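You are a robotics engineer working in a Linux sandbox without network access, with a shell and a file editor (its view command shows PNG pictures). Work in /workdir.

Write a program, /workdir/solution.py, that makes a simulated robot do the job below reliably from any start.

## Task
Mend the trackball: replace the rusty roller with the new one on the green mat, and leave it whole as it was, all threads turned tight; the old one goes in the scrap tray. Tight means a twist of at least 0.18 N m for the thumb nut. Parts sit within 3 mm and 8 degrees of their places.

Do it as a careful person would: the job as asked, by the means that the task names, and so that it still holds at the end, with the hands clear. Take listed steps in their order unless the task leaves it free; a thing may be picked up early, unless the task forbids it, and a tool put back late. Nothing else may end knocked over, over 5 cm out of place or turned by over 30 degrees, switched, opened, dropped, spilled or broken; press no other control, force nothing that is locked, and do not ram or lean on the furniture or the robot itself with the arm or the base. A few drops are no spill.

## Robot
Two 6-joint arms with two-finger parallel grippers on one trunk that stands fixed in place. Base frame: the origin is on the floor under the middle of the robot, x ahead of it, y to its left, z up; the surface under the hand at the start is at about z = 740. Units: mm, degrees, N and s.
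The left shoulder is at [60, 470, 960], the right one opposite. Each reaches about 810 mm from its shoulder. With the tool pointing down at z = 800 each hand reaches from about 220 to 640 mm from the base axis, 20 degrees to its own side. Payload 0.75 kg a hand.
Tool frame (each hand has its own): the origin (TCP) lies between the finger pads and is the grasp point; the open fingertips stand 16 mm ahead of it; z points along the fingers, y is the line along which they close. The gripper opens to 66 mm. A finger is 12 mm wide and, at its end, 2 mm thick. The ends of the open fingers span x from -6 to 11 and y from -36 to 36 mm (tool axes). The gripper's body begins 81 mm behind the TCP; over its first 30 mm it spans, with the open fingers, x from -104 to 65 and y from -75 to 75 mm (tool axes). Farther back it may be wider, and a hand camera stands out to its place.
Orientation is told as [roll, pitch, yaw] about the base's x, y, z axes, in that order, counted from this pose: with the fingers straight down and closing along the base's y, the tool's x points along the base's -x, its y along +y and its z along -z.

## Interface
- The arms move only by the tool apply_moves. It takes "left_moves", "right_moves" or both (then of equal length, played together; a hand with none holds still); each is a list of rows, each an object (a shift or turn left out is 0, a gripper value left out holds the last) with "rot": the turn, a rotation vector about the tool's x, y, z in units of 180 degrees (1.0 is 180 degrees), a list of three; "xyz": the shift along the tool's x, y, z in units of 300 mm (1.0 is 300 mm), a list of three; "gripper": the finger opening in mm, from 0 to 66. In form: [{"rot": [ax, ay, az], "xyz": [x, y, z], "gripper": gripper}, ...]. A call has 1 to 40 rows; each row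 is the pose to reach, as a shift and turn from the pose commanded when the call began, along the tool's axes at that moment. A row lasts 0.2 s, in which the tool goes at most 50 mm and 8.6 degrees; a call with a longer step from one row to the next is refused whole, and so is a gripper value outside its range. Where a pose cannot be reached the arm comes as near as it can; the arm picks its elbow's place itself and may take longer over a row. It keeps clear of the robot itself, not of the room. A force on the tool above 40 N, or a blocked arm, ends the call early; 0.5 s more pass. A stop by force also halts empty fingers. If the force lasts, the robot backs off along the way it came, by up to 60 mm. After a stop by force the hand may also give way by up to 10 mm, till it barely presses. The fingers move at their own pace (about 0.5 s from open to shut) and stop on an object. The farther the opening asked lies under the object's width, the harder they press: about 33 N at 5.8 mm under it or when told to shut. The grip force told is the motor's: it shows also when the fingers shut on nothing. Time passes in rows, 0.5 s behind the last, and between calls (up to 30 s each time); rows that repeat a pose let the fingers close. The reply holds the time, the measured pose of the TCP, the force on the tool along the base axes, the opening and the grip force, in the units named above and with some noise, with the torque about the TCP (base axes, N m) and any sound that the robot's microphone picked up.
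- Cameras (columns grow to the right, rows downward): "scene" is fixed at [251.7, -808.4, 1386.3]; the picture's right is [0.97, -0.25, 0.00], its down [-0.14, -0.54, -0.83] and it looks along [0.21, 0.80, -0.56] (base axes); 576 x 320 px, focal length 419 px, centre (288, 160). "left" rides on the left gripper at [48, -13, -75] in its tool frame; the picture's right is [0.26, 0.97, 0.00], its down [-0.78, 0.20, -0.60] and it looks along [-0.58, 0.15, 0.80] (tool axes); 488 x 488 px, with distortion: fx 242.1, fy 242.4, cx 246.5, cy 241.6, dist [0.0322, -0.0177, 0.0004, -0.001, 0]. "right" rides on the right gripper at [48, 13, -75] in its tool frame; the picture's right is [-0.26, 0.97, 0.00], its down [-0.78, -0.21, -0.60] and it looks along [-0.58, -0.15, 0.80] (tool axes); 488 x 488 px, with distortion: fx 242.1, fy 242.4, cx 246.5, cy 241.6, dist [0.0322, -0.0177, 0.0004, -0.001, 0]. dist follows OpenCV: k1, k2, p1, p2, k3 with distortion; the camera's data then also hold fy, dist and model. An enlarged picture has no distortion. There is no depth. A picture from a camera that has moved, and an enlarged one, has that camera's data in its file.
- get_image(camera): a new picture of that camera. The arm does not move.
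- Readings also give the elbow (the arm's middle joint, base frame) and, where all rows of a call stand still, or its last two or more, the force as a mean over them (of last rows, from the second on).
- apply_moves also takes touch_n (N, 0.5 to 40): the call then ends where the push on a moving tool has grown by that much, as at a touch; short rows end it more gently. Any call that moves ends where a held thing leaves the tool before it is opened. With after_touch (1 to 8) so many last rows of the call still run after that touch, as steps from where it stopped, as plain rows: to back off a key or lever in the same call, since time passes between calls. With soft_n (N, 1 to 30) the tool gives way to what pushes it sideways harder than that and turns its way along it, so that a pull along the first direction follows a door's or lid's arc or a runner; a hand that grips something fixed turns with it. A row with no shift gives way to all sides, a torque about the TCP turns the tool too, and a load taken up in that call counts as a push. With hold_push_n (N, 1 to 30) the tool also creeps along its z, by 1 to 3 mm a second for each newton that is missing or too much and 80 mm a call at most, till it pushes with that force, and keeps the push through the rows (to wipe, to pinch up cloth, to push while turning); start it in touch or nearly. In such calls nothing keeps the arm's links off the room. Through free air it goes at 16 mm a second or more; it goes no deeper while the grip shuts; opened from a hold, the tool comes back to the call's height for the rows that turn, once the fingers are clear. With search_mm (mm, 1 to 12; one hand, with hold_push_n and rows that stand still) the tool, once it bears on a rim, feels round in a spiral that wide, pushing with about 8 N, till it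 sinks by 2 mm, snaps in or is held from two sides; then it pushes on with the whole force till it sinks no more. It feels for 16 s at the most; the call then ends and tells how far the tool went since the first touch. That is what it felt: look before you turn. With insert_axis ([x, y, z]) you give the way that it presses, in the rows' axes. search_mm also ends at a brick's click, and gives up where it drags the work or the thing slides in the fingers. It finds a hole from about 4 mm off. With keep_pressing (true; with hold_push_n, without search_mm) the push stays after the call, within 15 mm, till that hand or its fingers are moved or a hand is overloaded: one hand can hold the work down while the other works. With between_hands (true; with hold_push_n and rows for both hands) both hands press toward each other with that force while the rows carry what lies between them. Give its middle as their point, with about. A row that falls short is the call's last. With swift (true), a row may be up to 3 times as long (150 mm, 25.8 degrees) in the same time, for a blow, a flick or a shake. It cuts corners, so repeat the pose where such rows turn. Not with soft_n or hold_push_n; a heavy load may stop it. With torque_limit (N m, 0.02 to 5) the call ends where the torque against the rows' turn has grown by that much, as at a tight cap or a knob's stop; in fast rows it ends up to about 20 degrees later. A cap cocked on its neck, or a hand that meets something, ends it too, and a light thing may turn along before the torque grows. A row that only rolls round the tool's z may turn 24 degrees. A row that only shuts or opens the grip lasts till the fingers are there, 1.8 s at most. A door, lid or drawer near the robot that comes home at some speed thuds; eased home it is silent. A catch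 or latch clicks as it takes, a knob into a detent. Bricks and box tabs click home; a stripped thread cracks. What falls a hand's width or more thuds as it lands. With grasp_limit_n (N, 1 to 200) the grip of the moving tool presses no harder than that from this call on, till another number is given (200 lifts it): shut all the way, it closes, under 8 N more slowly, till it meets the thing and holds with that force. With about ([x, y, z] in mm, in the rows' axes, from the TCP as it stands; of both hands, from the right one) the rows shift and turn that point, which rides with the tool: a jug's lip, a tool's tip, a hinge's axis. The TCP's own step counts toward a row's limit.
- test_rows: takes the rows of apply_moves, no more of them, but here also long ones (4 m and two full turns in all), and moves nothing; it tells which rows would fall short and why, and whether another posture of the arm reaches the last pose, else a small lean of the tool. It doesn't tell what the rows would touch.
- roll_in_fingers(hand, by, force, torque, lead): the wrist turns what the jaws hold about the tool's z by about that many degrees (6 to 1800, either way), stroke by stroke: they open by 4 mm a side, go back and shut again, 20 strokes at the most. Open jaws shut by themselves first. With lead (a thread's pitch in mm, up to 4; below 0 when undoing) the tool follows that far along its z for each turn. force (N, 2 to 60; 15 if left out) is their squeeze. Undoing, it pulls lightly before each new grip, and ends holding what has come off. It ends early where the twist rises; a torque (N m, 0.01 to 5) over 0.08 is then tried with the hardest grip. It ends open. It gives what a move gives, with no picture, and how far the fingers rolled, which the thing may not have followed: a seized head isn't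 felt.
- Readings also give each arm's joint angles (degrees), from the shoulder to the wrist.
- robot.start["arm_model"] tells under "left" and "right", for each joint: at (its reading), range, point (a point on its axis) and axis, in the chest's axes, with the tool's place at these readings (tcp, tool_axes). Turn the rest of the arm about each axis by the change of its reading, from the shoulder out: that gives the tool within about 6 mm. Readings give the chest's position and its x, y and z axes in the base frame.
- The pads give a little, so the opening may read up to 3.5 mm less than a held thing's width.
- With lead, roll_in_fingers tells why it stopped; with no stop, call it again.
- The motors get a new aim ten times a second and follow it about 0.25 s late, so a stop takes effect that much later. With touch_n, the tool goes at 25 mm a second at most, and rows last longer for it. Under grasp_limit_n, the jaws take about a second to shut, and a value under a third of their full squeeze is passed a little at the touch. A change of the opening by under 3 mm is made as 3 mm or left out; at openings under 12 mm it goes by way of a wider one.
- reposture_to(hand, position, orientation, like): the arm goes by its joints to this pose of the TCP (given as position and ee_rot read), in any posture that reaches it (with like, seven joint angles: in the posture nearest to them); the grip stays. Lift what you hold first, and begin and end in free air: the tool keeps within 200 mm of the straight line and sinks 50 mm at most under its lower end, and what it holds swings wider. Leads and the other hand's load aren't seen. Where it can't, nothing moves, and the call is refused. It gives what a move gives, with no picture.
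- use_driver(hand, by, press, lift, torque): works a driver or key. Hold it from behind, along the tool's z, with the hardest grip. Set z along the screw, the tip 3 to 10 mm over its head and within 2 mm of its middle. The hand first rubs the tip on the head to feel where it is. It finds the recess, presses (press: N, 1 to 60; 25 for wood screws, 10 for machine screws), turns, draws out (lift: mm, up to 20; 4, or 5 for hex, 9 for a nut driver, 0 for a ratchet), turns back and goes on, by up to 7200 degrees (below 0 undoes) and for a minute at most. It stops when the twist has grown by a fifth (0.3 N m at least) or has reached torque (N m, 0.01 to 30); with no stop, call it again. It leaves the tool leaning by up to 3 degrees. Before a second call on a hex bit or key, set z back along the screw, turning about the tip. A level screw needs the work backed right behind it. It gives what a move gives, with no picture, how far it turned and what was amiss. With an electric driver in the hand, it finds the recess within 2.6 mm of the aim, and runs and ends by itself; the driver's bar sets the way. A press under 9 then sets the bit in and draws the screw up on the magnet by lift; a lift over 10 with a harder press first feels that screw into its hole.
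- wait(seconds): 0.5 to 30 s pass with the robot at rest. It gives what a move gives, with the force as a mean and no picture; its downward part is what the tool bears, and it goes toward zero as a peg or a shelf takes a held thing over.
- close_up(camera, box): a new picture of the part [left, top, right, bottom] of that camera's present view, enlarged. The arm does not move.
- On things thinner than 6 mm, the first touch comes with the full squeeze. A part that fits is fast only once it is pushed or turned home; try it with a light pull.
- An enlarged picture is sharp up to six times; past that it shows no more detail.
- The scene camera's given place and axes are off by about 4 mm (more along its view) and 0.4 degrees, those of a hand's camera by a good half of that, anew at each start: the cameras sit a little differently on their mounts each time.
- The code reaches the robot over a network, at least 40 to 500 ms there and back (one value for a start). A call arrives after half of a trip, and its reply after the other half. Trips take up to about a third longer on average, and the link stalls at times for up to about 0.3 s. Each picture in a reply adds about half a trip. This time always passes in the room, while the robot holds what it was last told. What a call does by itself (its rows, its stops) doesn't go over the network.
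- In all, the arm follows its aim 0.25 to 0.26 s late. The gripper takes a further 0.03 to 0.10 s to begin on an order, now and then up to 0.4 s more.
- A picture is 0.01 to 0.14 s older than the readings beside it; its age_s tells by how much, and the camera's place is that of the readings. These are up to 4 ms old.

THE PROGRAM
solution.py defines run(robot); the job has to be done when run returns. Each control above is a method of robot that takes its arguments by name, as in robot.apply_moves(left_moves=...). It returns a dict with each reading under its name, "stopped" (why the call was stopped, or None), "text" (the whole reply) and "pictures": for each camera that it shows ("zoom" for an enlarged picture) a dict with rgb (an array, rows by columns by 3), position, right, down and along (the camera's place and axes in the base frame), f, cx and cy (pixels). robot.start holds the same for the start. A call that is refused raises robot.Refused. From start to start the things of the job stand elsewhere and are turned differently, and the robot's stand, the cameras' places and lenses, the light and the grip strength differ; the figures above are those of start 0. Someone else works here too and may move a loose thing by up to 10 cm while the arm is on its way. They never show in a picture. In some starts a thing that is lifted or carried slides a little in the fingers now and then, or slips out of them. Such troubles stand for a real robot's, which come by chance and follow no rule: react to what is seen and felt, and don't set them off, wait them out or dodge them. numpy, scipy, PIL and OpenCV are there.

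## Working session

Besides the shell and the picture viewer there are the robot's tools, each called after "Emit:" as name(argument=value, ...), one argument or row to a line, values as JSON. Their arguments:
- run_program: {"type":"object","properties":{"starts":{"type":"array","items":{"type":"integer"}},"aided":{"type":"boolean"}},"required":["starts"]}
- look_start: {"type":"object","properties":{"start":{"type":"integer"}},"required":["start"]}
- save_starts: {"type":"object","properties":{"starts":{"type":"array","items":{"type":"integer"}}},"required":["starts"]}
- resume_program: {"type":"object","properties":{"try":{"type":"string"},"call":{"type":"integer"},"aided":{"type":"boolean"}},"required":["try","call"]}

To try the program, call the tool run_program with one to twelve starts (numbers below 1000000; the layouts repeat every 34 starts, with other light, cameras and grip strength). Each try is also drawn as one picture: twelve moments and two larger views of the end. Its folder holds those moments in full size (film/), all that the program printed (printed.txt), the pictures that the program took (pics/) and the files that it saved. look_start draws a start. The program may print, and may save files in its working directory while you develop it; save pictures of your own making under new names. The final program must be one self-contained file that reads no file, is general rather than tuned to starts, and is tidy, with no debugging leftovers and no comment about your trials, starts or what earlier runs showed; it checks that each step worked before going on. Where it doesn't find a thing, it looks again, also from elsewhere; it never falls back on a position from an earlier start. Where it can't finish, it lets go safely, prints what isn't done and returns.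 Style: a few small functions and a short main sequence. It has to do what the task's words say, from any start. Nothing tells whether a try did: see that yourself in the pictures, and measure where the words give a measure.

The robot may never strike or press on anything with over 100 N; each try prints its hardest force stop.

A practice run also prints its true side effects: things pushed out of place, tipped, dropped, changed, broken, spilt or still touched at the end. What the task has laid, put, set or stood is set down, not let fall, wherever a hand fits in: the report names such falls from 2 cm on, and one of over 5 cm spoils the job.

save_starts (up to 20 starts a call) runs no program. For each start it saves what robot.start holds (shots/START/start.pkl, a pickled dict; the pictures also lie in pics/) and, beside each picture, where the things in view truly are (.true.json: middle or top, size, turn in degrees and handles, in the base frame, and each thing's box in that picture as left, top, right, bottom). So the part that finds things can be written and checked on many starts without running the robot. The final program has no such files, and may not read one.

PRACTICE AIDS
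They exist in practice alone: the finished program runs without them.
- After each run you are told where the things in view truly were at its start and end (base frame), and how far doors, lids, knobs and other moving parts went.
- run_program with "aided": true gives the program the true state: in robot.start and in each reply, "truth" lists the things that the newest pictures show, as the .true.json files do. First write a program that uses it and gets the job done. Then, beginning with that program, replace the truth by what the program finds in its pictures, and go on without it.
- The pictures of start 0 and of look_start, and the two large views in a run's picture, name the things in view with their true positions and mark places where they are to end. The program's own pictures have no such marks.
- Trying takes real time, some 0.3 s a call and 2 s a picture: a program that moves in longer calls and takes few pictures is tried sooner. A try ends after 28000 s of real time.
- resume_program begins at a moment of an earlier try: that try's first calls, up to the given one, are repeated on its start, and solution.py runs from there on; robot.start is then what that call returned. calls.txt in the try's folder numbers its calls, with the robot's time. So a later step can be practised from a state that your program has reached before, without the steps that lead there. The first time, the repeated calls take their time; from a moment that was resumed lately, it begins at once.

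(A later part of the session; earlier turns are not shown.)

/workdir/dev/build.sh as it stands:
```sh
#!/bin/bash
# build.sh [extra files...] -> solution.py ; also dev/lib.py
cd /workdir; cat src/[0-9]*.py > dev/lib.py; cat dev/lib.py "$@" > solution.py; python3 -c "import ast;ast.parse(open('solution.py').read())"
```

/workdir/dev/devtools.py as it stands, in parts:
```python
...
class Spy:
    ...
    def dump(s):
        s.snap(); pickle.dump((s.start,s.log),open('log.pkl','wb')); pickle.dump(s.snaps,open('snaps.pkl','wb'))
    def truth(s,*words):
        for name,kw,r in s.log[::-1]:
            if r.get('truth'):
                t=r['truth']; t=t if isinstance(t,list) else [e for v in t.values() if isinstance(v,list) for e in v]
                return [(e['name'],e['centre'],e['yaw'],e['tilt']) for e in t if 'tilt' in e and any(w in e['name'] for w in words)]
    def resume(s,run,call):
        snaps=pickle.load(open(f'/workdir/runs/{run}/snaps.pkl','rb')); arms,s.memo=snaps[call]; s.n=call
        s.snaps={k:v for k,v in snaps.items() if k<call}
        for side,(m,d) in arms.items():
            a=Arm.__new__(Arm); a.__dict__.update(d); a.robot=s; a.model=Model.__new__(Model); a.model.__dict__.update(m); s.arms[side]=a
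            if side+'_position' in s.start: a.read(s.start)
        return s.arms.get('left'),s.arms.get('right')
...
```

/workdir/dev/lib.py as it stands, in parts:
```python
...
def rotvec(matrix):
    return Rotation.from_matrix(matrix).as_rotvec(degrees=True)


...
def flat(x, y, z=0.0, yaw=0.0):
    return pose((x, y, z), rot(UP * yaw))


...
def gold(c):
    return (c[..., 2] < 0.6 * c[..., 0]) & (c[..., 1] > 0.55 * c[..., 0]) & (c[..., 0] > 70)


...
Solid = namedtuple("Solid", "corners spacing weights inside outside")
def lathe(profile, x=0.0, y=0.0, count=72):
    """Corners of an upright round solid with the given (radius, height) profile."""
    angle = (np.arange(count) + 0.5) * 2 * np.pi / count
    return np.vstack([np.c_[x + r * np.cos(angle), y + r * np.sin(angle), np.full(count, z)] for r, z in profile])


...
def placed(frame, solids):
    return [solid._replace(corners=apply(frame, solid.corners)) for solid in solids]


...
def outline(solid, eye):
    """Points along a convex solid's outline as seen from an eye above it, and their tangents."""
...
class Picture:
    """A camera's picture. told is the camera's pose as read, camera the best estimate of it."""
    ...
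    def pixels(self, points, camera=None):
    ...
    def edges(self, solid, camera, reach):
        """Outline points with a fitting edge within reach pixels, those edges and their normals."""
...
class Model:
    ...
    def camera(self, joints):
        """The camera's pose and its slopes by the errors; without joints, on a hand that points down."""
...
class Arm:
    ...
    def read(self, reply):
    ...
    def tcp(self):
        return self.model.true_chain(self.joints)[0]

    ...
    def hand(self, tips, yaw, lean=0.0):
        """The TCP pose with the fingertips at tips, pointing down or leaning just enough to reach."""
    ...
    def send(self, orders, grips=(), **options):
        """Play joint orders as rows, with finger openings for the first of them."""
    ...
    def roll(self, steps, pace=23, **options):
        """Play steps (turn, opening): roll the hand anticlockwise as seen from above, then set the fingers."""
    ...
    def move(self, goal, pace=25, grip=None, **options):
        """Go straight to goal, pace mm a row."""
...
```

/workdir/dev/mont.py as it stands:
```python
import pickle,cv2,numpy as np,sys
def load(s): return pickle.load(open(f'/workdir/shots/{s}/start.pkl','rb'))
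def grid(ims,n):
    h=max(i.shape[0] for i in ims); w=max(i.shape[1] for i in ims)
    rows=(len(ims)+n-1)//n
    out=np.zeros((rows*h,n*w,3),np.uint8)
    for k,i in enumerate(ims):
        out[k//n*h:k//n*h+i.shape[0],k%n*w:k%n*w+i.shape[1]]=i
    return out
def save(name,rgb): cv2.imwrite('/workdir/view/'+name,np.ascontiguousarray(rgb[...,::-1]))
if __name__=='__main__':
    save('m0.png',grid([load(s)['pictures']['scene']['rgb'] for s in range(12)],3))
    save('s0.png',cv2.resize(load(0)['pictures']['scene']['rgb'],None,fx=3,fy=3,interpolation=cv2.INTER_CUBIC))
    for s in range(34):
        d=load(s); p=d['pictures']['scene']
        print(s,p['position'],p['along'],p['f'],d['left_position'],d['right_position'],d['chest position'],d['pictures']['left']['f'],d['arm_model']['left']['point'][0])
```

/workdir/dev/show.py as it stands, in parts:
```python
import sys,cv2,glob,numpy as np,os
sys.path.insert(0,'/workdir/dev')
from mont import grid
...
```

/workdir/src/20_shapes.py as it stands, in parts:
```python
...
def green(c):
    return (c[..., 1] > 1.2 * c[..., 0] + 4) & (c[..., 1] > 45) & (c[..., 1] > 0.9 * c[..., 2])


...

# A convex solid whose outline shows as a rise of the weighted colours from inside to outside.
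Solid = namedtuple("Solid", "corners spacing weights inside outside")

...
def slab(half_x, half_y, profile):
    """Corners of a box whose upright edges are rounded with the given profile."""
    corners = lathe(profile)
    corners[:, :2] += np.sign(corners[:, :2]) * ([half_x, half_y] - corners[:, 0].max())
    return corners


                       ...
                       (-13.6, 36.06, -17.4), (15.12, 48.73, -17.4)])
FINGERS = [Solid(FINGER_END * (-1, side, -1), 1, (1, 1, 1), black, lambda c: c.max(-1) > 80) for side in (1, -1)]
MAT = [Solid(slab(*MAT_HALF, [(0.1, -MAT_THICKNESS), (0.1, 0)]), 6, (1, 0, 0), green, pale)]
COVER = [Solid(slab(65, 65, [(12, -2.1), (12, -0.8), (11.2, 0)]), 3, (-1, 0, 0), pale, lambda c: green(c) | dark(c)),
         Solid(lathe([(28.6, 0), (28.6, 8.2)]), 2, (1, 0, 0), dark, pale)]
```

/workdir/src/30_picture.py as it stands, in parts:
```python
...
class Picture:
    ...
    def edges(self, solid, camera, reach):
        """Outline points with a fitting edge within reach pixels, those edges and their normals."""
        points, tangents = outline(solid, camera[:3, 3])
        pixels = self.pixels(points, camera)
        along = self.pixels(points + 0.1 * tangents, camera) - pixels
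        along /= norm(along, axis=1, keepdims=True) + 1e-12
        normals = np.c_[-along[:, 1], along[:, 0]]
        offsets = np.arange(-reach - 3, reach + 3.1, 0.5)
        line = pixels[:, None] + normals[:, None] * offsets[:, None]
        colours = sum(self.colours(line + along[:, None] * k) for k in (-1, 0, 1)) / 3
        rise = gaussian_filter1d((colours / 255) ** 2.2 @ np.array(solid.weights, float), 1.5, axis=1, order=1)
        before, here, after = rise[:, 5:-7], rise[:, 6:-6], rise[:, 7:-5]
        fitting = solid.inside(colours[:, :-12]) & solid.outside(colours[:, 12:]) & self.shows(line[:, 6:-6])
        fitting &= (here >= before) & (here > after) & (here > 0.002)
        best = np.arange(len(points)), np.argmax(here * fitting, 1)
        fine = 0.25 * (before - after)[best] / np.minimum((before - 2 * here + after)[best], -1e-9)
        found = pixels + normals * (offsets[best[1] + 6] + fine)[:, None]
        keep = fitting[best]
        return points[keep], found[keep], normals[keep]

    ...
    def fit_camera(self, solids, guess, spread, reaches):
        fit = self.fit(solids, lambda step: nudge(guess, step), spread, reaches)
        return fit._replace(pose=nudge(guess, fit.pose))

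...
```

Emit:
resume_program(
  try="011_start9",
  call=336,
  aided=true,
)

```text
start 9: the program ran to its end; ended at 597 s after 87 calls; force stops 0; side effects: none; picture: runs/012_start9/film.png
truly, at the start (base frame, mm): roller middle [332.0, 104.0, 753.0], turned 31.0 degrees; yellow ball middle [445.0, 130.0, 786.0], turned -90.0 degrees; trackball cover middle [445.0, 130.0, 799.0], turned -90.0 degrees; thumb nut middle [397.0, 178.0, 804.0], turned -90.0 degrees; thumb nut middle [493.0, 82.0, 804.0], turned -90.0 degrees; scrap tray top [485.0, -44.0, 751.0], turned 122.0 degrees; scrap tray middle [485.0, -44.0, 758.0], turned 122.0 degrees; trackball case middle [445.0, 130.0, 777.0], turned -90.0 degrees; green mat middle [415.0, 130.0, 751.0], turned -90.0 degrees; yellow cloth middle [403.0, -297.0, 759.0], its own corners [[445.0, -399.0, 741.0], [428.0, -291.0, 741.0], [294.0, -209.0, 742.0], [481.0, -293.0, 742.0]], 25% lying open; gamepad leaflet middle [719.0, 240.0, 873.0], turned -90.0 degrees; trackball leaflet middle [719.0, -195.0, 873.0], turned -90.0 degrees; pink arcade button middle [505.0, 510.0, 756.0], turned 90.0 degrees
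truly, at the end (base frame, mm): roller middle [332.0, 105.0, 754.0], turned 31.0 degrees; roller middle [430.0, 107.0, 769.0], turned 149.0 degrees; roller middle [470.0, 130.0, 769.0], turned -91.0 degrees; yellow ball middle [500.0, 270.0, 776.0], turned -91.0 degrees; trackball cover middle [395.0, 336.0, 753.0], turned -91.0 degrees; thumb nut middle [330.0, 251.0, 754.0], turned 39.0 degrees; thumb nut middle [314.0, 198.0, 754.0], turned 60.0 degrees; rusty roller middle [431.0, 153.0, 769.0], turned 29.0 degrees; scrap tray top [485.0, -44.0, 751.0], turned 122.0 degrees; trackball case middle [444.0, 130.0, 777.0], turned -91.0 degrees; green mat middle [415.0, 130.0, 751.0], turned -90.0 degrees; scrap tray middle [485.0, -44.0, 758.0], turned 122.0 degrees; yellow cloth middle [403.0, -297.0, 759.0], its own corners [[445.0, -399.0, 741.0], [428.0, -291.0, 741.0], [294.0, -209.0, 742.0], [481.0, -293.0, 742.0]], 25% lying open; gamepad leaflet middle [719.0, 240.0, 873.0], turned -90.0 degrees; pocket spray middle [305.0, -507.0, 783.0], turned -90.0 degrees; trackball leaflet middle [719.0, -195.0, 873.0], turned -90.0 degrees
7 -0.07]
    0 [ 0.06  0.06  0.05  0.05  0.05  0.05  0.05  0.05]
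    1 [ 1.06  1.07  1.06  1.06  1.06  1.07  1.07  1.08]
    2 [ 0.10  0.10  0.13  0.12  0.12  0.12  0.12  0.12]
    3 [-0.07 -0.08 -0.08 -0.08 -0.08 -0.08 -0.08 -0.08]
    4 [ 0.15  0.14  0.13  0.14  0.14  0.15  0.13  0.14]
    5 [-0.07 -0.07 -0.08 -0.07 -0.08 -0.07 -0.07 -0.07]
step 4 0.2 read [ 0.08  1.09  0.14 -0.03  0.00 -0.07]
    0 [ 0.05  0.04  0.04  0.05  0.05  0.04  0.05  0.05]
    1 [ 1.07  1.07  1.07  1.07  1.07  1.07  1.06  1.07]
    2 [ 0.21  0.23  0.23  0.25  0.25  0.27  0.29  0.29]
    3 [-0.10 -0.10 -0.10 -0.10 -0.10 -0.10 -0.10 -0.10]
    4 [-0.06 -0.08 -0.07 -0.08 -0.07 -0.08 -0.09 -0.09]
    5 [-0.08 -0.09 -0.09 -0.08 -0.08 -0.09 -0.08 -0.08]
step 2 0.2 read [ 0.06  1.09  0.06 -0.04 -0.08 -0.08]
    0 [ 0.05  0.07  0.07  0.06  0.07  0.07  0.06  0.06]
    1 [ 1.07  1.09  1.06  1.07  1.08  1.07  1.07  1.07]
    2 [ 0.13  0.11  0.16  0.15  0.15  0.17  0.20  0.19]
    3 [-0.10 -0.08 -0.08 -0.08 -0.08 -0.08 -0.08 -0.08]
    4 [-0.09 -0.09 -0.10 -0.09 -0.09 -0.09 -0.11 -0.10]
    5 [-0.08 -0.08 -0.08 -0.08 -0.08 -0.07 -0.08 -0.08]
step 2 0.2 read [ 0.09  1.09  0.30 -0.04 -0.14 -0.06]
    0 [ 0.03  0.03  0.04  0.04  0.04  0.03  0.03  0.03]
    1 [ 1.08  1.08  1.07  1.08  1.08  1.07  1.08  1.08]
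    2 [ 0.33  0.33  0.35  0.35  0.35  0.37  0.36  0.36]
    3 [-0.10 -0.10 -0.10 -0.10 -0.10 -0.10 -0.10 -0.10]
    4 [-0.19 -0.18 -0.18 -0.20 -0.19 -0.19 -0.19 -0.18]
    5 [-0.09 -0.09 -0.08 -0.08 -0.08 -0.09 -0.09 -0.09]
step 1 0.3 read [ 0.09  0.80  0.36 -0.04 -0.16 -0.06]
    0 [ 0.03  0.03  0.04  0.03  0.04  0.04  0.09  0.08]
    1 [ 0.77  0.79  0.78  0.78  0.77  0.78  0.79  0.78]
    2 [ 0.40  0.39  0.42  0.44  0.46  0.45  0.51  0.52]
    3 [-0.10 -0.10 -0.09 -0.10 -0.10 -0.10 -0.10 -0.09]
    4 [-0.18 -0.18 -0.20 -0.19 -0.21 -0.19 -0.24 -0.23]
    5 [-0.09 -0.09 -0.08 -0.09 -0.09 -0.08 -0.03 -0.04]
step 3 0.2 read [ 0.07  0.81  0.45 -0.25 -0.17 -0.07]
    0 [ 0.09  0.09  0.09  0.09  0.10  0.10  0.10  0.10]
    1 [ 0.79  0.79  0.79  0.80  0.78  0.78  0.78  0.79]
    2 [ 0.54  0.54  0.54  0.54  0.56  0.56  0.56  0.56]
    3 [-0.29 -0.29 -0.29 -0.29 -0.29 -0.29 -0.29 -0.29]
    4 [-0.25 -0.25 -0.24 -0.24 -0.25 -0.25 -0.24 -0.25]
    5 [-0.03 -0.04 -0.04 -0.04 -0.03 -0.03 -0.03 -0.03]
wrist 520.974854140473
590 every row is in reach
595 every row is in reach
598 every row is in reach
600 every row is in reach
602 every row is in reach
604 every row is in reach
607 every row is in reach
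```

```bash
cd /workdir; head -36 runs/012_start9/printed.txt
```

```text
after move read [ 0.13  0.98  0.43 -0.02  0.28 -0.05]
    0 [ 0.12  0.11  0.11  0.11  0.10  0.10  0.11  0.11  0.10  0.10  0.08  0.09  0.09  0.09  0.09  0.08]
    1 [ 0.90  0.91  0.93  0.92  0.92  0.92  0.93  0.93  0.93  0.93  0.97  0.97  0.97  0.98  0.97  0.98]
    2 [ 0.62  0.60  0.55  0.56  0.53  0.53  0.48  0.49  0.46  0.47  0.38  0.36  0.36  0.34  0.34  0.31]
    3 [-0.04 -0.04 -0.05 -0.04 -0.04 -0.05 -0.05 -0.05 -0.05 -0.05 -0.05 -0.05 -0.05 -0.05 -0.05 -0.06]
    4 [ 0.20  0.20  0.22  0.20  0.23  0.21  0.24  0.23  0.24  0.23  0.24  0.26  0.25  0.26  0.26  0.27]
    5 [-0.08 -0.08 -0.08 -0.08 -0.09 -0.08 -0.08 -0.08 -0.08 -0.08 -0.09 -0.08 -0.08 -0.09 -0.09 -0.09]
after wait read [ 0.09  1.09  0.02 -0.03  0.41 -0.07]
    0 [ 0.07  0.07  0.07  0.07  0.07  0.06  0.06  0.06]
    1 [ 1.05  1.05  1.05  1.04  1.04  1.06  1.06  1.06]
    2 [ 0.13  0.13  0.13  0.13  0.13  0.11  0.10  0.10]
    3 [-0.07 -0.07 -0.07 -0.07 -0.07 -0.07 -0.07 -0.07]
    4 [ 0.34  0.33  0.33  0.33  0.33  0.34  0.34  0.34]
    5 [-0.07 -0.07 -0.07 -0.07 -0.07 -0.07 -0.07 -0.07]
step 4 0.2 read [ 0.07  1.09  0.01 -0.04  0.17 -0.07]
    0 [ 0.06  0.06  0.05  0.05  0.05  0.05  0.05  0.05]
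    1 [ 1.06  1.07  1.06  1.06  1.06  1.07  1.07  1.08]
    2 [ 0.10  0.10  0.13  0.12  0.12  0.12  0.12  0.12]
    3 [-0.07 -0.08 -0.08 -0.08 -0.08 -0.08 -0.08 -0.08]
    4 [ 0.15  0.14  0.13  0.14  0.14  0.15  0.13  0.14]
    5 [-0.07 -0.07 -0.08 -0.07 -0.08 -0.07 -0.07 -0.07]
step 4 0.2 read [ 0.08  1.09  0.14 -0.03  0.00 -0.07]
    0 [ 0.05  0.04  0.04  0.05  0.05  0.04  0.05  0.05]
    1 [ 1.07  1.07  1.07  1.07  1.07  1.07  1.06  1.07]
    2 [ 0.21  0.23  0.23  0.25  0.25  0.27  0.29  0.29]
    3 [-0.10 -0.10 -0.10 -0.10 -0.10 -0.10 -0.10 -0.10]
    4 [-0.06 -0.08 -0.07 -0.08 -0.07 -0.08 -0.09 -0.09]
    5 [-0.08 -0.09 -0.09 -0.08 -0.08 -0.09 -0.08 -0.08]
step 2 0.2 read [ 0.06  1.09  0.06 -0.04 -0.08 -0.08]
    0 [ 0.05  0.07  0.07  0.06  0.07  0.07  0.06  0.06]
    1 [ 1.07  1.09  1.06  1.07  1.08  1.07  1.07  1.07]
    2 [ 0.13  0.11  0.16  0.15  0.15  0.17  0.20  0.19]
    3 [-0.10 -0.08 -0.08 -0.08 -0.08 -0.08 -0.08 -0.08]
    4 [-0.09 -0.09 -0.10 -0.09 -0.09 -0.09 -0.11 -0.10]
    5 [-0.08 -0.08 -0.08 -0.08 -0.08 -0.07 -0.08 -0.08]
step 2 0.2 read [ 0.09  1.09  0.30 -0.04 -0.14 -0.06]
```

```bash
cd /workdir; cat > dev/e6.py <<'E'
def experiment(robot):
    L,R=robot.resume('011_start9',336)
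    G=L.hand((30,0,90),-45); L.move(G); D=[]
    def series(n):
        for i in range(n):
            L.read(robot.wait(seconds=.5)); D.append((L.reply['time'],L.order.copy(),L.joints.copy(),L.tcp[:3,3]))
    series(130)
    for d in [(0,0,1,0,0,0),(1,0,0,0,1,0),(0,1.2,0,1,0,0)]:
        L.send([L.order+d]); series(70)
    pickle.dump(D,open('D.pkl','wb'))
E
dev/build.sh dev/devtools.py dev/e6.py
cat > dev/plot.py <<'E'
import numpy as np,cv2
COL=[(200,0,0),(0,0,220),(0,150,0),(200,0,200),(0,160,200),(90,90,90)]
def plot(name,panels,w=1100,h=170):
    ims=[]
    for title,t,ys in panels:
        im=np.full((h,w,3),255,np.uint8); lo=min(np.min(y) for y in ys); hi=max(np.max(y) for y in ys)+1e-9
        for y,c in zip(ys,COL):
            p=np.c_[(np.array(t)-t[0])/(t[-1]-t[0])*(w-10)+5,h-8-(np.array(y)-lo)/(hi-lo)*(h-16)]; cv2.polylines(im,[p.astype(np.int32)],False,c,1,cv2.LINE_AA)
        cv2.putText(im,f'{title} [{lo:.2f},{hi:.2f}] t {t[-1]-t[0]:.0f}',(5,14),0,.5,(0,0,0),1); im[-1]=0; ims.append(im)
    cv2.imwrite('/workdir/view/'+name,np.vstack(ims))
E
```

```text
(no output)
```

Emit:
resume_program(
  try="011_start9",
  call=336,
)

```text
start 9: the program ran to its end; ended at 976 s after 344 calls; force stops 0; side effects: none; picture: runs/013_start9/film.png
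truly, at the start (base frame, mm): roller middle [332.0, 104.0, 753.0], turned 31.0 degrees; yellow ball middle [445.0, 130.0, 786.0], turned -90.0 degrees; trackball cover middle [445.0, 130.0, 799.0], turned -90.0 degrees; thumb nut middle [397.0, 178.0, 804.0], turned -90.0 degrees; thumb nut middle [493.0, 82.0, 804.0], turned -90.0 degrees; scrap tray top [485.0, -44.0, 751.0], turned 122.0 degrees; scrap tray middle [485.0, -44.0, 758.0], turned 122.0 degrees; trackball case middle [445.0, 130.0, 777.0], turned -90.0 degrees; green mat middle [415.0, 130.0, 751.0], turned -90.0 degrees; yellow cloth middle [403.0, -297.0, 759.0], its own corners [[445.0, -399.0, 741.0], [428.0, -291.0, 741.0], [294.0, -209.0, 742.0], [481.0, -293.0, 742.0]], 25% lying open; gamepad leaflet middle [719.0, 240.0, 873.0], turned -90.0 degrees; trackball leaflet middle [719.0, -195.0, 873.0], turned -90.0 degrees; pink arcade button middle [505.0, 510.0, 756.0], turned 90.0 degrees
truly, at the end (base frame, mm): roller middle [332.0, 105.0, 754.0], turned 31.0 degrees; roller middle [430.0, 107.0, 769.0], turned 149.0 degrees; roller middle [470.0, 130.0, 769.0], turned -91.0 degrees; yellow ball middle [500.0, 270.0, 776.0], turned -91.0 degrees; trackball cover middle [395.0, 336.0, 753.0], turned -91.0 degrees; thumb nut middle [330.0, 251.0, 754.0], turned 39.0 degrees; thumb nut middle [314.0, 198.0, 754.0], turned 60.0 degrees; rusty roller middle [431.0, 153.0, 769.0], turned 29.0 degrees; scrap tray top [485.0, -44.0, 751.0], turned 122.0 degrees; trackball case middle [444.0, 130.0, 777.0], turned -91.0 degrees; green mat middle [415.0, 130.0, 751.0], turned -90.0 degrees; scrap tray middle [485.0, -44.0, 758.0], turned 122.0 degrees; yellow cloth middle [403.0, -297.0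, 759.0], its own corners [[445.0, -399.0, 741.0], [428.0, -291.0, 741.0], [294.0, -209.0, 742.0], [481.0, -293.0, 742.0]], 25% lying open; gamepad leaflet middle [719.0, 240.0, 873.0], turned -90.0 degrees; pocket spray middle [305.0, -507.0, 783.0], turned -90.0 degrees; pink arcade button middle [505.0, 510.0, 756.0], turned 90.0 degrees
```

```bash
cd /workdir; python3 - <<'E'
import sys,pickle,numpy as np; sys.path.insert(0,'dev')
from plot import plot
D=pickle.load(open('runs/013_start9/D.pkl','rb')); t=[d[0] for d in D]; O=np.array([d[1] for d in D]); J=np.array([d[2] for d in D]); P=np.array([d[3] for d in D])
plot('a.png',[(f'j{k}',t,[J[:,k]-O[0,k],O[:,k]-O[0,k]]) for k in range(5)],h=150)
E
```

```text
(no output)
```

View /workdir/view/a.png

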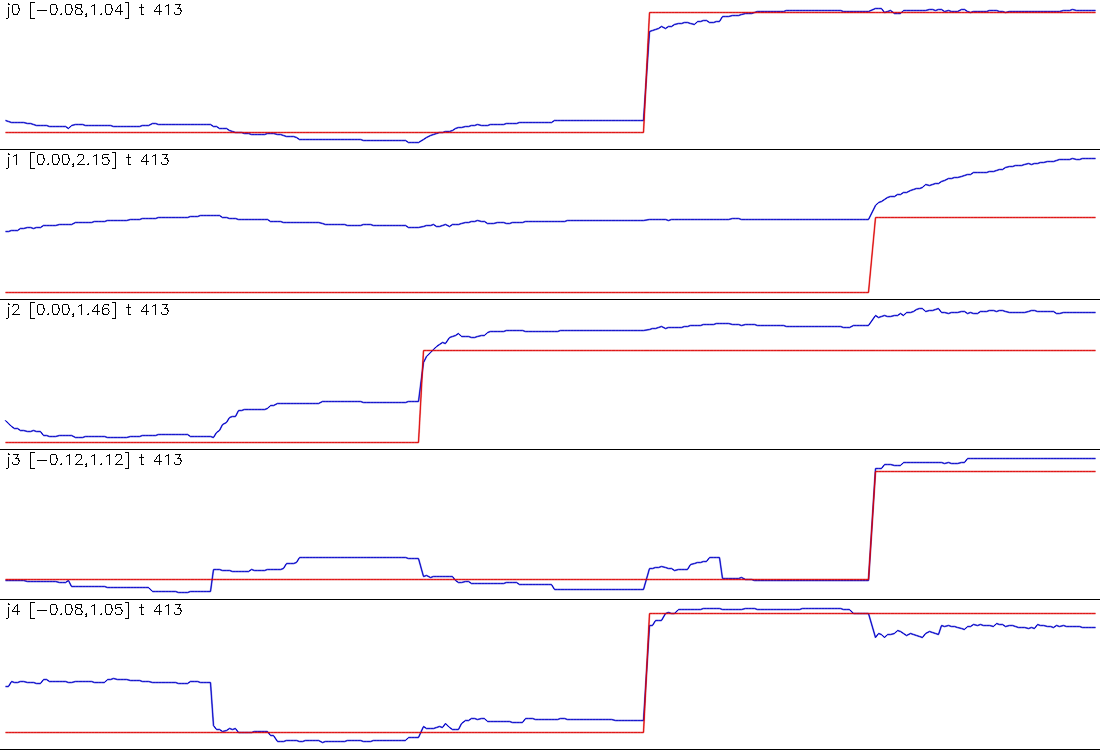

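```bash
cd /workdir; cat > dev/e7.py <<'E'
def experiment(robot):
    L,R=robot.resume('009_start9',92)
    def show(tag):
        Ms=[]
        for i in range(3): L.read(robot.wait(seconds=.5)); Ms.append(L.reply['left_moment'][2])
        robot.get_image(camera='left'); t=robot.truth('nut','case')
        print(tag,'%.2f lag %.2f'%(L.joints[5],L.order[5]-L.joints[5]),Ms,L.reply['stopped'] or '',t[0][2],t[-1][1:3],[l for l in L.reply['text'].split('\n') if 'sound' in l or 'mean mom' in l])
    L.roll([(0,0)]); show('shut')
    for i in range(5): L.roll([(1.5,None)]); show('undo')
    L.roll([(25,None)]); show('undo')
    L.roll([(-20,None)]); show('do')
    for i in range(14): L.roll([(-2.5,None)]); show('do')
E
dev/build.sh dev/devtools.py dev/e7.py
```

```text
(no output)
```

Emit:
resume_program(
  try="009_start9",
  call=92,
  aided=true,
)

```text
start 9: the program ran to its end; ended at 247 s after 110 calls; force stops 0; side effects: ball nut is still touched; picture: runs/014_start9/film.png
truly, at the start (base frame, mm): roller middle [332.0, 104.0, 753.0], turned 31.0 degrees; yellow ball middle [445.0, 130.0, 786.0], turned -90.0 degrees; trackball cover middle [445.0, 130.0, 799.0], turned -90.0 degrees; thumb nut middle [397.0, 178.0, 804.0], turned -90.0 degrees; thumb nut middle [493.0, 82.0, 804.0], turned -90.0 degrees; scrap tray top [485.0, -44.0, 751.0], turned 122.0 degrees; scrap tray middle [485.0, -44.0, 758.0], turned 122.0 degrees; trackball case middle [445.0, 130.0, 777.0], turned -90.0 degrees; green mat middle [415.0, 130.0, 751.0], turned -90.0 degrees; yellow cloth middle [403.0, -297.0, 759.0], its own corners [[445.0, -399.0, 741.0], [428.0, -291.0, 741.0], [294.0, -209.0, 742.0], [481.0, -293.0, 742.0]], 25% lying open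; gamepad leaflet middle [719.0, 240.0, 873.0], turned -90.0 degrees; trackball leaflet middle [719.0, -195.0, 873.0], turned -90.0 degrees; pink arcade button middle [505.0, 510.0, 756.0], turned 90.0 degrees
truly, at the end (base frame, mm): roller middle [333.0, 103.0, 754.0], turned 31.0 degrees; yellow ball middle [445.0, 130.0, 786.0], turned -90.0 degrees; trackball cover middle [445.0, 130.0, 799.0], turned -90.0 degrees; thumb nut middle [397.0, 178.0, 804.0], turned -111.0 degrees; thumb nut middle [493.0, 82.0, 804.0], turned -90.0 degrees; scrap tray top [485.0, -44.0, 751.0], turned 122.0 degrees; trackball case middle [445.0, 130.0, 777.0], turned -90.0 degrees; green mat middle [415.0, 130.0, 751.0], turned -90.0 degrees; yellow cloth middle [403.0, -297.0, 759.0], its own corners [[445.0, -399.0, 741.0], [428.0, -291.0, 741.0], [294.0, -209.0, 742.0], [481.0, -293.0, 742.0]], 25% lying open; scrap tray middle [485.0, -44.0, 758.0], turned 122.0 degrees; gamepad leaflet middle [719.0, 240.0, 873.0], turned -90.0 degrees; pocket spray middle [305.0, -507.0, 783.0], turned -90.0 degrees; trackball leaflet middle [719.0, -195.0, 873.0], turned -90.0 degrees; yellow arcade button middle [649.0, 510.0, 756.0], turned 90.0 degrees; white arcade button middle [577.0, 578.0, 756.0], turned 90.0 degrees
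shut -2.79 lag 0.08 [-0.03, -0.01, -0.01]  -90.0 ([445.0, 130.0, 777.0], -90.0) []
undo -1.17 lag -0.04 [0.03, 0.0, 0.01]  -89.0 ([445.0, 130.0, 777.0], -90.0) []
undo -0.31 lag 0.61 [-0.1, -0.09, -0.14]  -88.0 ([445.0, 130.0, 777.0], -90.0) []
undo 1.62 lag 0.18 [-0.01, 0.0, -0.03]  -86.0 ([445.0, 130.0, 777.0], -90.0) []
undo 3.21 lag 0.08 [-0.01, -0.01, 0.02]  -84.0 ([445.0, 130.0, 777.0], -90.0) []
undo 4.00 lag 0.79 [-0.11, -0.13, -0.1]  -83.0 ([445.0, 130.0, 777.0], -90.0) []
undo 29.22 lag 0.58 [-0.12, -0.1, -0.12]  -58.0 ([445.0, 130.0, 777.0], -90.0) []
do 10.40 lag -0.60 [0.08, 0.09, 0.08]  -77.0 ([445.0, 130.0, 777.0], -90.0) []
do 7.60 lag -0.30 [0.16, 0.11, 0.12]  -80.0 ([445.0, 130.0, 777.0], -90.0) []
do 5.40 lag -0.60 [0.1, 0.09, 0.08]  -82.0 ([445.0, 130.0, 777.0], -90.0) []
do 2.91 lag -0.61 [0.1, 0.12, 0.1]  -84.0 ([445.0, 130.0, 777.0], -90.0) []
do -0.10 lag -0.11 [0.0, -0.02, 0.03]  -87.0 ([445.0, 130.0, 777.0], -90.0) []
do -2.30 lag -0.41 [0.13, 0.11, 0.1]  -89.0 ([445.0, 130.0, 777.0], -90.0) []
do -4.69 lag -0.51 [0.16, 0.12, 0.12]  -92.0 ([445.0, 130.0, 777.0], -90.0) []
do -7.18 lag -0.53 [0.15, 0.14, 0.08]  -94.0 ([445.0, 130.0, 777.0], -90.0) []
do -9.81 lag -0.39 [0.13, 0.1, 0.13]  -97.0 ([445.0, 130.0, 777.0], -90.0) []
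do -11.93 lag -0.78 [0.1, 0.13, 0.12]  -99.0 ([445.0, 130.0, 777.0], -90.0) []
do -15.21 lag 0.01 [0.05, 0.05, 0.03]  -102.0 ([445.0, 130.0, 777.0], -90.0) []
do -16.99 lag -0.71 [0.19, 0.15, 0.13]  -104.0 ([445.0, 130.0, 777.0], -90.0) []
do -19.32 lag -0.88 [0.17, 0.16, 0.15]  -106.0 ([445.0, 130.0, 777.0], -90.0) []
do -22.10 lag -0.60 [0.25, 0.18, 0.17]  -109.0 ([445.0, 130.0, 777.0], -90.0) []
do -24.40 lag -0.81 [0.22, 0.21, 0.17]  -111.0 ([445.0, 130.0, 777.0], -90.0) []
```

```bash
cd /workdir; cat > dev/e7.py <<'E'
def experiment(robot):
    L,R=robot.resume('009_start9',92)
    def show(tag):
        Ms=[L.reply['left_moment'][2]]; tx=L.reply['text']
        for i in range(2): L.read(robot.wait(seconds=.5)); Ms.append(L.reply['left_moment'][2])
        robot.get_image(camera='left'); t=robot.truth('nut','case')
        print(tag,'%.1f lag %.2f'%(L.joints[5],L.order[5]-L.joints[5]),Ms,L.reply['stopped'] or '',t[0][2],t[-1][2],[l for l in tx.split('\n') if 'sound' in l or 'mean mom' in l] or '')
    L.roll([(90,0)]); show('shut')
    for i in range(24): L.roll([(-7.5,None)]); show('')
E
dev/build.sh dev/devtools.py dev/e7.py
```

```text
(no output)
```

Emit:
resume_program(
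  try="009_start9",
  call=92,
  aided=true,
)

```text
start 9: the program ran to its end; ended at 233 s after 100 calls; force stops 0; side effects: none; picture: runs/015_start9/film.png
truly, at the start (base frame, mm): roller middle [332.0, 104.0, 753.0], turned 31.0 degrees; yellow ball middle [445.0, 130.0, 786.0], turned -90.0 degrees; trackball cover middle [445.0, 130.0, 799.0], turned -90.0 degrees; thumb nut middle [397.0, 178.0, 804.0], turned -90.0 degrees; thumb nut middle [493.0, 82.0, 804.0], turned -90.0 degrees; scrap tray top [485.0, -44.0, 751.0], turned 122.0 degrees; scrap tray middle [485.0, -44.0, 758.0], turned 122.0 degrees; trackball case middle [445.0, 130.0, 777.0], turned -90.0 degrees; green mat middle [415.0, 130.0, 751.0], turned -90.0 degrees; yellow cloth middle [403.0, -297.0, 759.0], its own corners [[445.0, -399.0, 741.0], [428.0, -291.0, 741.0], [294.0, -209.0, 742.0], [481.0, -293.0, 742.0]], 25% lying open; gamepad leaflet middle [719.0, 240.0, 873.0], turned -90.0 degrees; trackball leaflet middle [719.0, -195.0, 873.0], turned -90.0 degrees; pink arcade button middle [505.0, 510.0, 756.0], turned 90.0 degrees
truly, at the end (base frame, mm): roller middle [332.0, 104.0, 754.0], turned 31.0 degrees; yellow ball middle [445.0, 129.0, 786.0], turned -90.0 degrees; trackball cover middle [445.0, 129.0, 799.0], turned -90.0 degrees; thumb nut middle [397.0, 177.0, 804.0], turned -144.0 degrees; thumb nut middle [493.0, 81.0, 804.0], turned -90.0 degrees; scrap tray top [485.0, -45.0, 751.0], turned 122.0 degrees; trackball case middle [445.0, 129.0, 777.0], turned -90.0 degrees; green mat middle [415.0, 129.0, 751.0], turned -90.0 degrees; yellow cloth middle [403.0, -297.0, 759.0], its own corners [[445.0, -399.0, 741.0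], [428.0, -291.0, 741.0], [294.0, -209.0, 742.0], [481.0, -293.0, 742.0]], 25% lying open; scrap tray middle [485.0, -45.0, 758.0], turned 122.0 degrees; gamepad leaflet middle [719.0, 240.0, 873.0], turned -90.0 degrees; pocket spray middle [305.0, -507.0, 783.0], turned -90.0 degrees; trackball leaflet middle [719.0, -195.0, 873.0], turned -90.0 degrees; yellow arcade button middle [649.0, 510.0, 756.0], turned 90.0 degrees; white arcade button middle [577.0, 578.0, 756.0], turned 90.0 degrees
shut 87.2 lag 0.11 [-0.04, -0.02, -0.02]  -90.0 -90.0 
 80.3 lag -0.50 [0.11, 0.16, 0.15]  -97.0 -90.0 
 72.8 lag -0.50 [0.21, 0.15, 0.16]  -104.0 -90.0 
 65.6 lag -0.80 [0.28, 0.21, 0.21]  -111.0 -90.0 
 58.1 lag -0.79 [0.35, 0.28, 0.15]  -117.0 -90.0 
 50.8 lag -0.98 [0.4, 0.32, 0.2]  -122.0 -90.0 
 43.2 lag -0.91 [0.39, 0.29, 0.28]  -124.0 -90.0 
 35.7 lag -0.89 [0.27, 0.22, 0.22]  -124.0 -90.0 
 27.9 lag -0.63 [0.19, 0.2, 0.19]  -124.0 -90.0 
 20.7 lag -0.90 [0.37, 0.35, 0.26]  -125.0 -90.0 
 13.6 lag -1.31 [0.45, 0.33, 0.3]  -126.0 -90.0 
 6.2 lag -1.42 [0.55, 0.41, 0.37]  -127.0 -90.0 
 -1.8 lag -0.92 [0.38, 0.26, 0.22]  -128.0 -91.0 
 -8.9 lag -1.30 [0.49, 0.37, 0.35]  -129.0 -91.0 
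 -16.8 lag -0.91 [0.19, 0.19, 0.18]  -129.0 -91.0 
 -24.4 lag -0.83 [0.44, 0.36, 0.28]  -130.0 -91.0 
 -31.7 lag -1.02 [0.38, 0.31, 0.27]  -131.0 -91.0 
 -39.3 lag -0.93 [0.42, 0.33, 0.29]  -132.0 -91.0 
 -45.5 lag -2.16 [0.75, 0.61, 0.45]  -136.0 -91.0 
 -52.8 lag -2.43 [0.9, 0.72, 0.6]  -141.0 -91.0 
 -61.4 lag -1.30 [0.38, 0.31, 0.25]  -144.0 -91.0 
 -69.0 lag -1.21 [0.36, 0.28, 0.24]  -145.0 -91.0 
 -76.9 lag -0.81 [0.16, 0.15, 0.06]  -144.0 -91.0 
 -84.8 lag -0.42 [-0.01, -0.03, 0.0]  -90.0 -90.0 
 -92.3 lag -0.42 [0.01, -0.01, -0.03]  -90.0 -90.0
```

```bash
cd /workdir; cat > dev/vt.py <<'E'
import sys,pickle,glob; sys.path.insert(0,'/workdir/dev')
from lib import *
from mont import grid as tile, save
np.set_printoptions(precision=2,suppress=True,linewidth=200)
def shots(*runs):
    out={}
    for r in runs:
        f=glob.glob(f'/workdir/runs/{r}*/shots.pkl')[0]
        for n,side,pics,cam,tcp,w in pickle.load(open(f,'rb')):
            p=Picture(pics[side]); p.camera=cam; p.tcp=tcp; p.width=w; p.side=side; p.n=n; out[n]=p
    return out
def crop(p,solids,centre=None,half=50,size=400,dots=(),reach=2):
    if centre is None: centre=solids[0].corners.mean(0)
    c=p.pixels(np.array(centre,float)) if len(centre)==3 else np.array(centre,float); k=size/2/half
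    M=np.array([[k,0,size/2-k*c[0]],[0,k,size/2-k*c[1]]]); im=cv2.warpAffine(p.rgb,M,(size,size),flags=cv2.INTER_CUBIC).clip(0,255).astype(np.uint8)
    def dot(us,col):
        for u in us: cv2.circle(im,tuple((16*((u-c)*k+size/2)).astype(int).tolist()),16,col,-1,cv2.LINE_AA,4)
    for s in solids:
        dot(p.pixels(outline(s,p.camera[:3,3])[0]),(255,0,255))
        if reach: dot(p.edges(s,p.camera,reach)[1],(0,255,255))
    if len(dots): dot(p.pixels(np.array(dots,float)),(255,0,0))
    cv2.putText(im,str(getattr(p,'n','')),(3,14),0,.5,(255,0,255),1)
    return im
def ps(T): return np.r_[T[:3,3],rotvec(T[:3,:3])]
E
cat > dev/t16.py <<'E'
from vt import *
S=shots('009','010','011')
NUT=[Solid(lathe([(13,0),(13,13),(12,14)]),1.5,(-1,0,1),gold,lambda c:~gold(c))]
ims=[]
for n,at in [(104,(-17.5,48,56.5)),(107,(-21,51,75.5)),(114,(-90,110,0)),(124,(78,-48,50.5)),(126,(78,-48,50.5)),(196,(74,-47,75.5)),(214,(-101,68,0)),(271,(-101,68,0))]:
    ims.append(crop(S[n],placed(flat(*at),NUT),reach=0))
save('a.png',tile(ims,4))
E
python3 dev/t16.py
```

```text
(no output)
```

View /workdir/view/a.png

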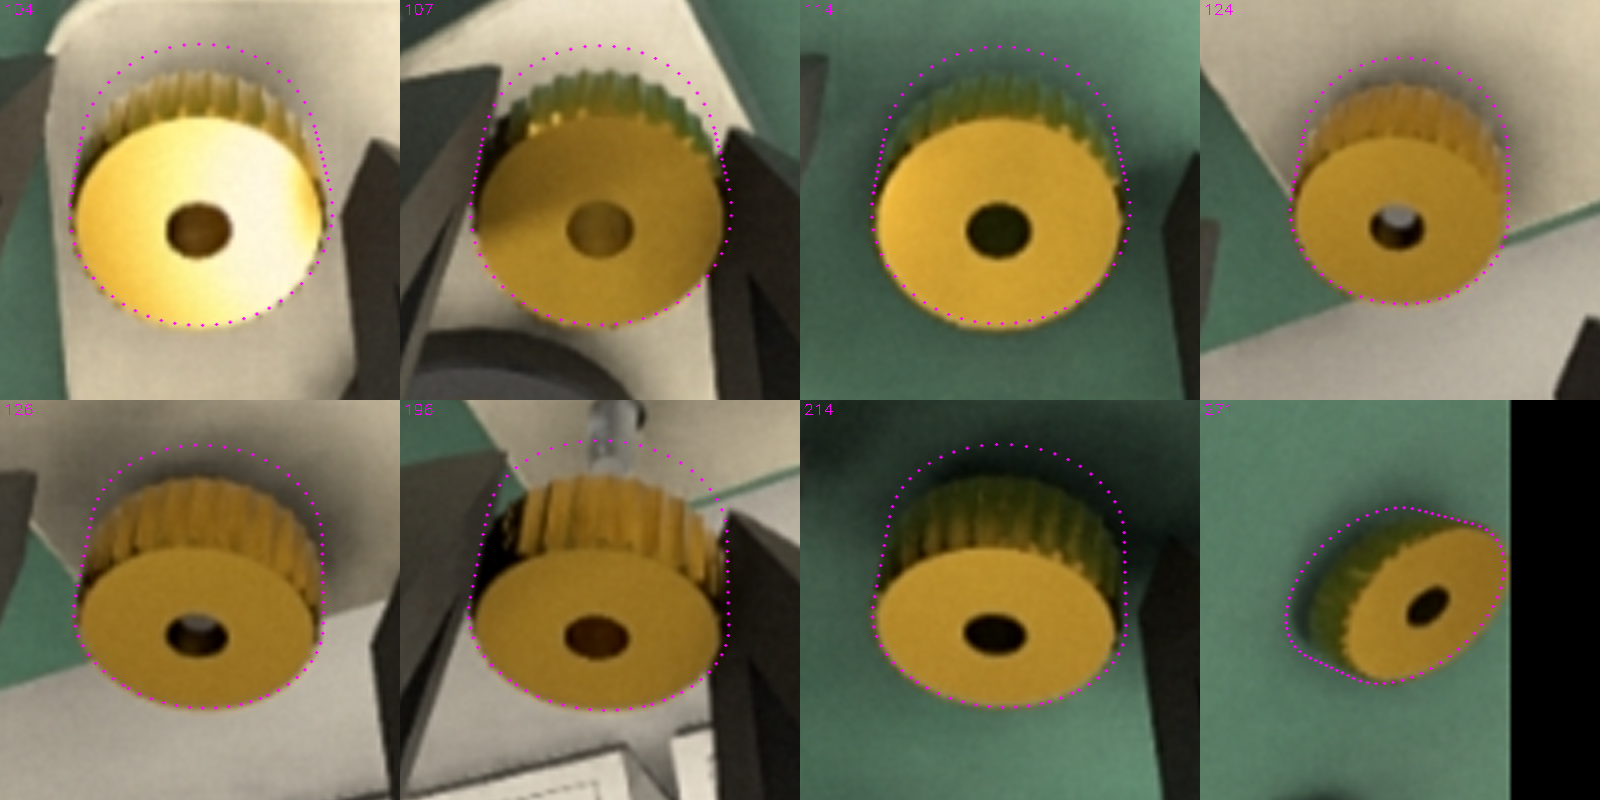

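```bash
cd /workdir; python3 - <<'E'
p='src/20_shapes.py'; s=open(p).read()
s=s.replace('''# A convex solid whose outline shows as a rise of the weighted colours from inside to outside.
Solid = namedtuple("Solid", "corners spacing weights inside outside")''','''def anything(c):
    return c[..., 0] >= 0


# A convex solid, with tests for the colours just inside and outside its outline.
Solid = namedtuple("Solid", "corners spacing inside outside")''')
s=s.replace("1, (1, 1, 1), black","1, black").replace("6, (1, 0, 0), green","6, green").replace("3, (-1, 0, 0), pale","3, pale").replace("2, (1, 0, 0), dark","2, dark")
open(p,'w').write(s)
p='src/30_picture.py'; s=open(p).read()
s=s.replace("rise = gaussian_filter1d((colours / 255) ** 2.2 @ np.array(solid.weights, float), 1.5, axis=1, order=1)","rise = norm(gaussian_filter1d((colours / 255) ** 2.2, 1.5, axis=1, order=1), axis=2)")
open(p,'w').write(s)
E
dev/build.sh
cat >> dev/vt.py <<'E'
from scipy.optimize import least_squares
def polydist(p,s,cam,found):
    P,T=outline(s._replace(spacing=min(s.spacing,.5)),cam[:3,3]); u=p.pixels(P,cam); t=p.pixels(P+.05*T,cam)-u; t/=norm(t,axis=1,keepdims=True)+1e-12
    from scipy.spatial import cKDTree
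    i=cKDTree(u).query(found)[1]; d=found-u[i]; return d[:,0]*-t[i,1]+d[:,1]*t[i,0]
def shape_fit(pics,make,x0,reaches=(6,3,2),camfree=True,prior=None):
    """make(x)->solids"""
    x=np.array(x0,float); x0=x.copy()
    for r in reaches:
        if camfree and r<=3:
            for p in pics:
                if not hasattr(p,'cam0'): p.cam0=p.camera
                p.camera=p.fit_camera(make(x)+MAT,p.cam0,np.diag(np.square([.3]*3+[.06]*3)),[2]).pose
        E=[[p.edges(s,p.camera,r)[1] for s in make(x)] for p in pics]
        def res(x,split=False):
            ss=make(x); R=[np.concatenate([polydist(p,s,p.camera,e[k]) if len(e[k]) else np.zeros(0) for p,e in zip(pics,E)]) for k,s in enumerate(ss)]
            return R if split else np.r_[np.concatenate(R),(x-x0)*.02]
        x=least_squares(res,x,loss='cauchy',f_scale=r/6,jac=lambda x:np.array([(res(x+d)-res(x))/.02 for d in .02*np.eye(len(x))]).T,max_nfev=6).x
    print('x',x,'\n  n,med|r|',[(len(r),round(float(np.median(np.abs(r))),2)) for r in res(x,True)])
    return x
E
cat > dev/t17.py <<'E'
from vt import *
S=shots('010','011')
print(sorted(S))
P=[S[n] for n in sorted(S) if 296<n<324]
notgreen=lambda c:~green(c)
red=lambda c:(c[...,0]>1.6*c[...,1])&(c[...,0]>1.6*c[...,2])&(c[...,0]>70)
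def make(x):
    F=flat(x[0],x[1],0,x[2])
    return placed(F,[Solid(slab(x[3],x[3],[(x[4],0),(x[4],x[5])]),3,notgreen,green),Solid(slab(x[6],x[6],[(.1,x[7])]),1.5,green,notgreen),Solid(lathe([(x[8],x[7]),(x[8],x[9])]),1.5,red,green)]+
      [Solid(lathe([(x[10],x[11])],-s*x[12],s*x[12]),1.5,pale,dark) for s in(1,-1)])
x=shape_fit(P,make,[29,0,-1,65,12,48,9,6,3,8,7,47,48],(8,4,3,2,2))
save('a.png',tile([crop(p,make(x),(244,244),244,700) for p in (P[0],P[5])],2))
pickle.dump({p.n:p.camera for p in P},open('/tmp/cams.pkl','wb'))
E
time python3 dev/t17.py
```

```text
[196, 214, 217, 224, 230, 232, 252, 264, 266, 269, 271, 273, 280, 282, 284, 286, 292, 295, 297, 299, 301, 303, 306, 309, 313, 317, 320, 322, 325, 328, 331, 334]
x [28.38  0.11 -0.91 65.09 12.36 46.96  9.75 11.78  2.85  6.93  5.99 47.04 48.07] 
  n,med|r| [(1209, 0.09), (445, 0.09), (128, 0.35), (179, 0.1), (195, 0.1)]
real	0m8.036s
user	0m9.478s
sys	0m0.100s
```

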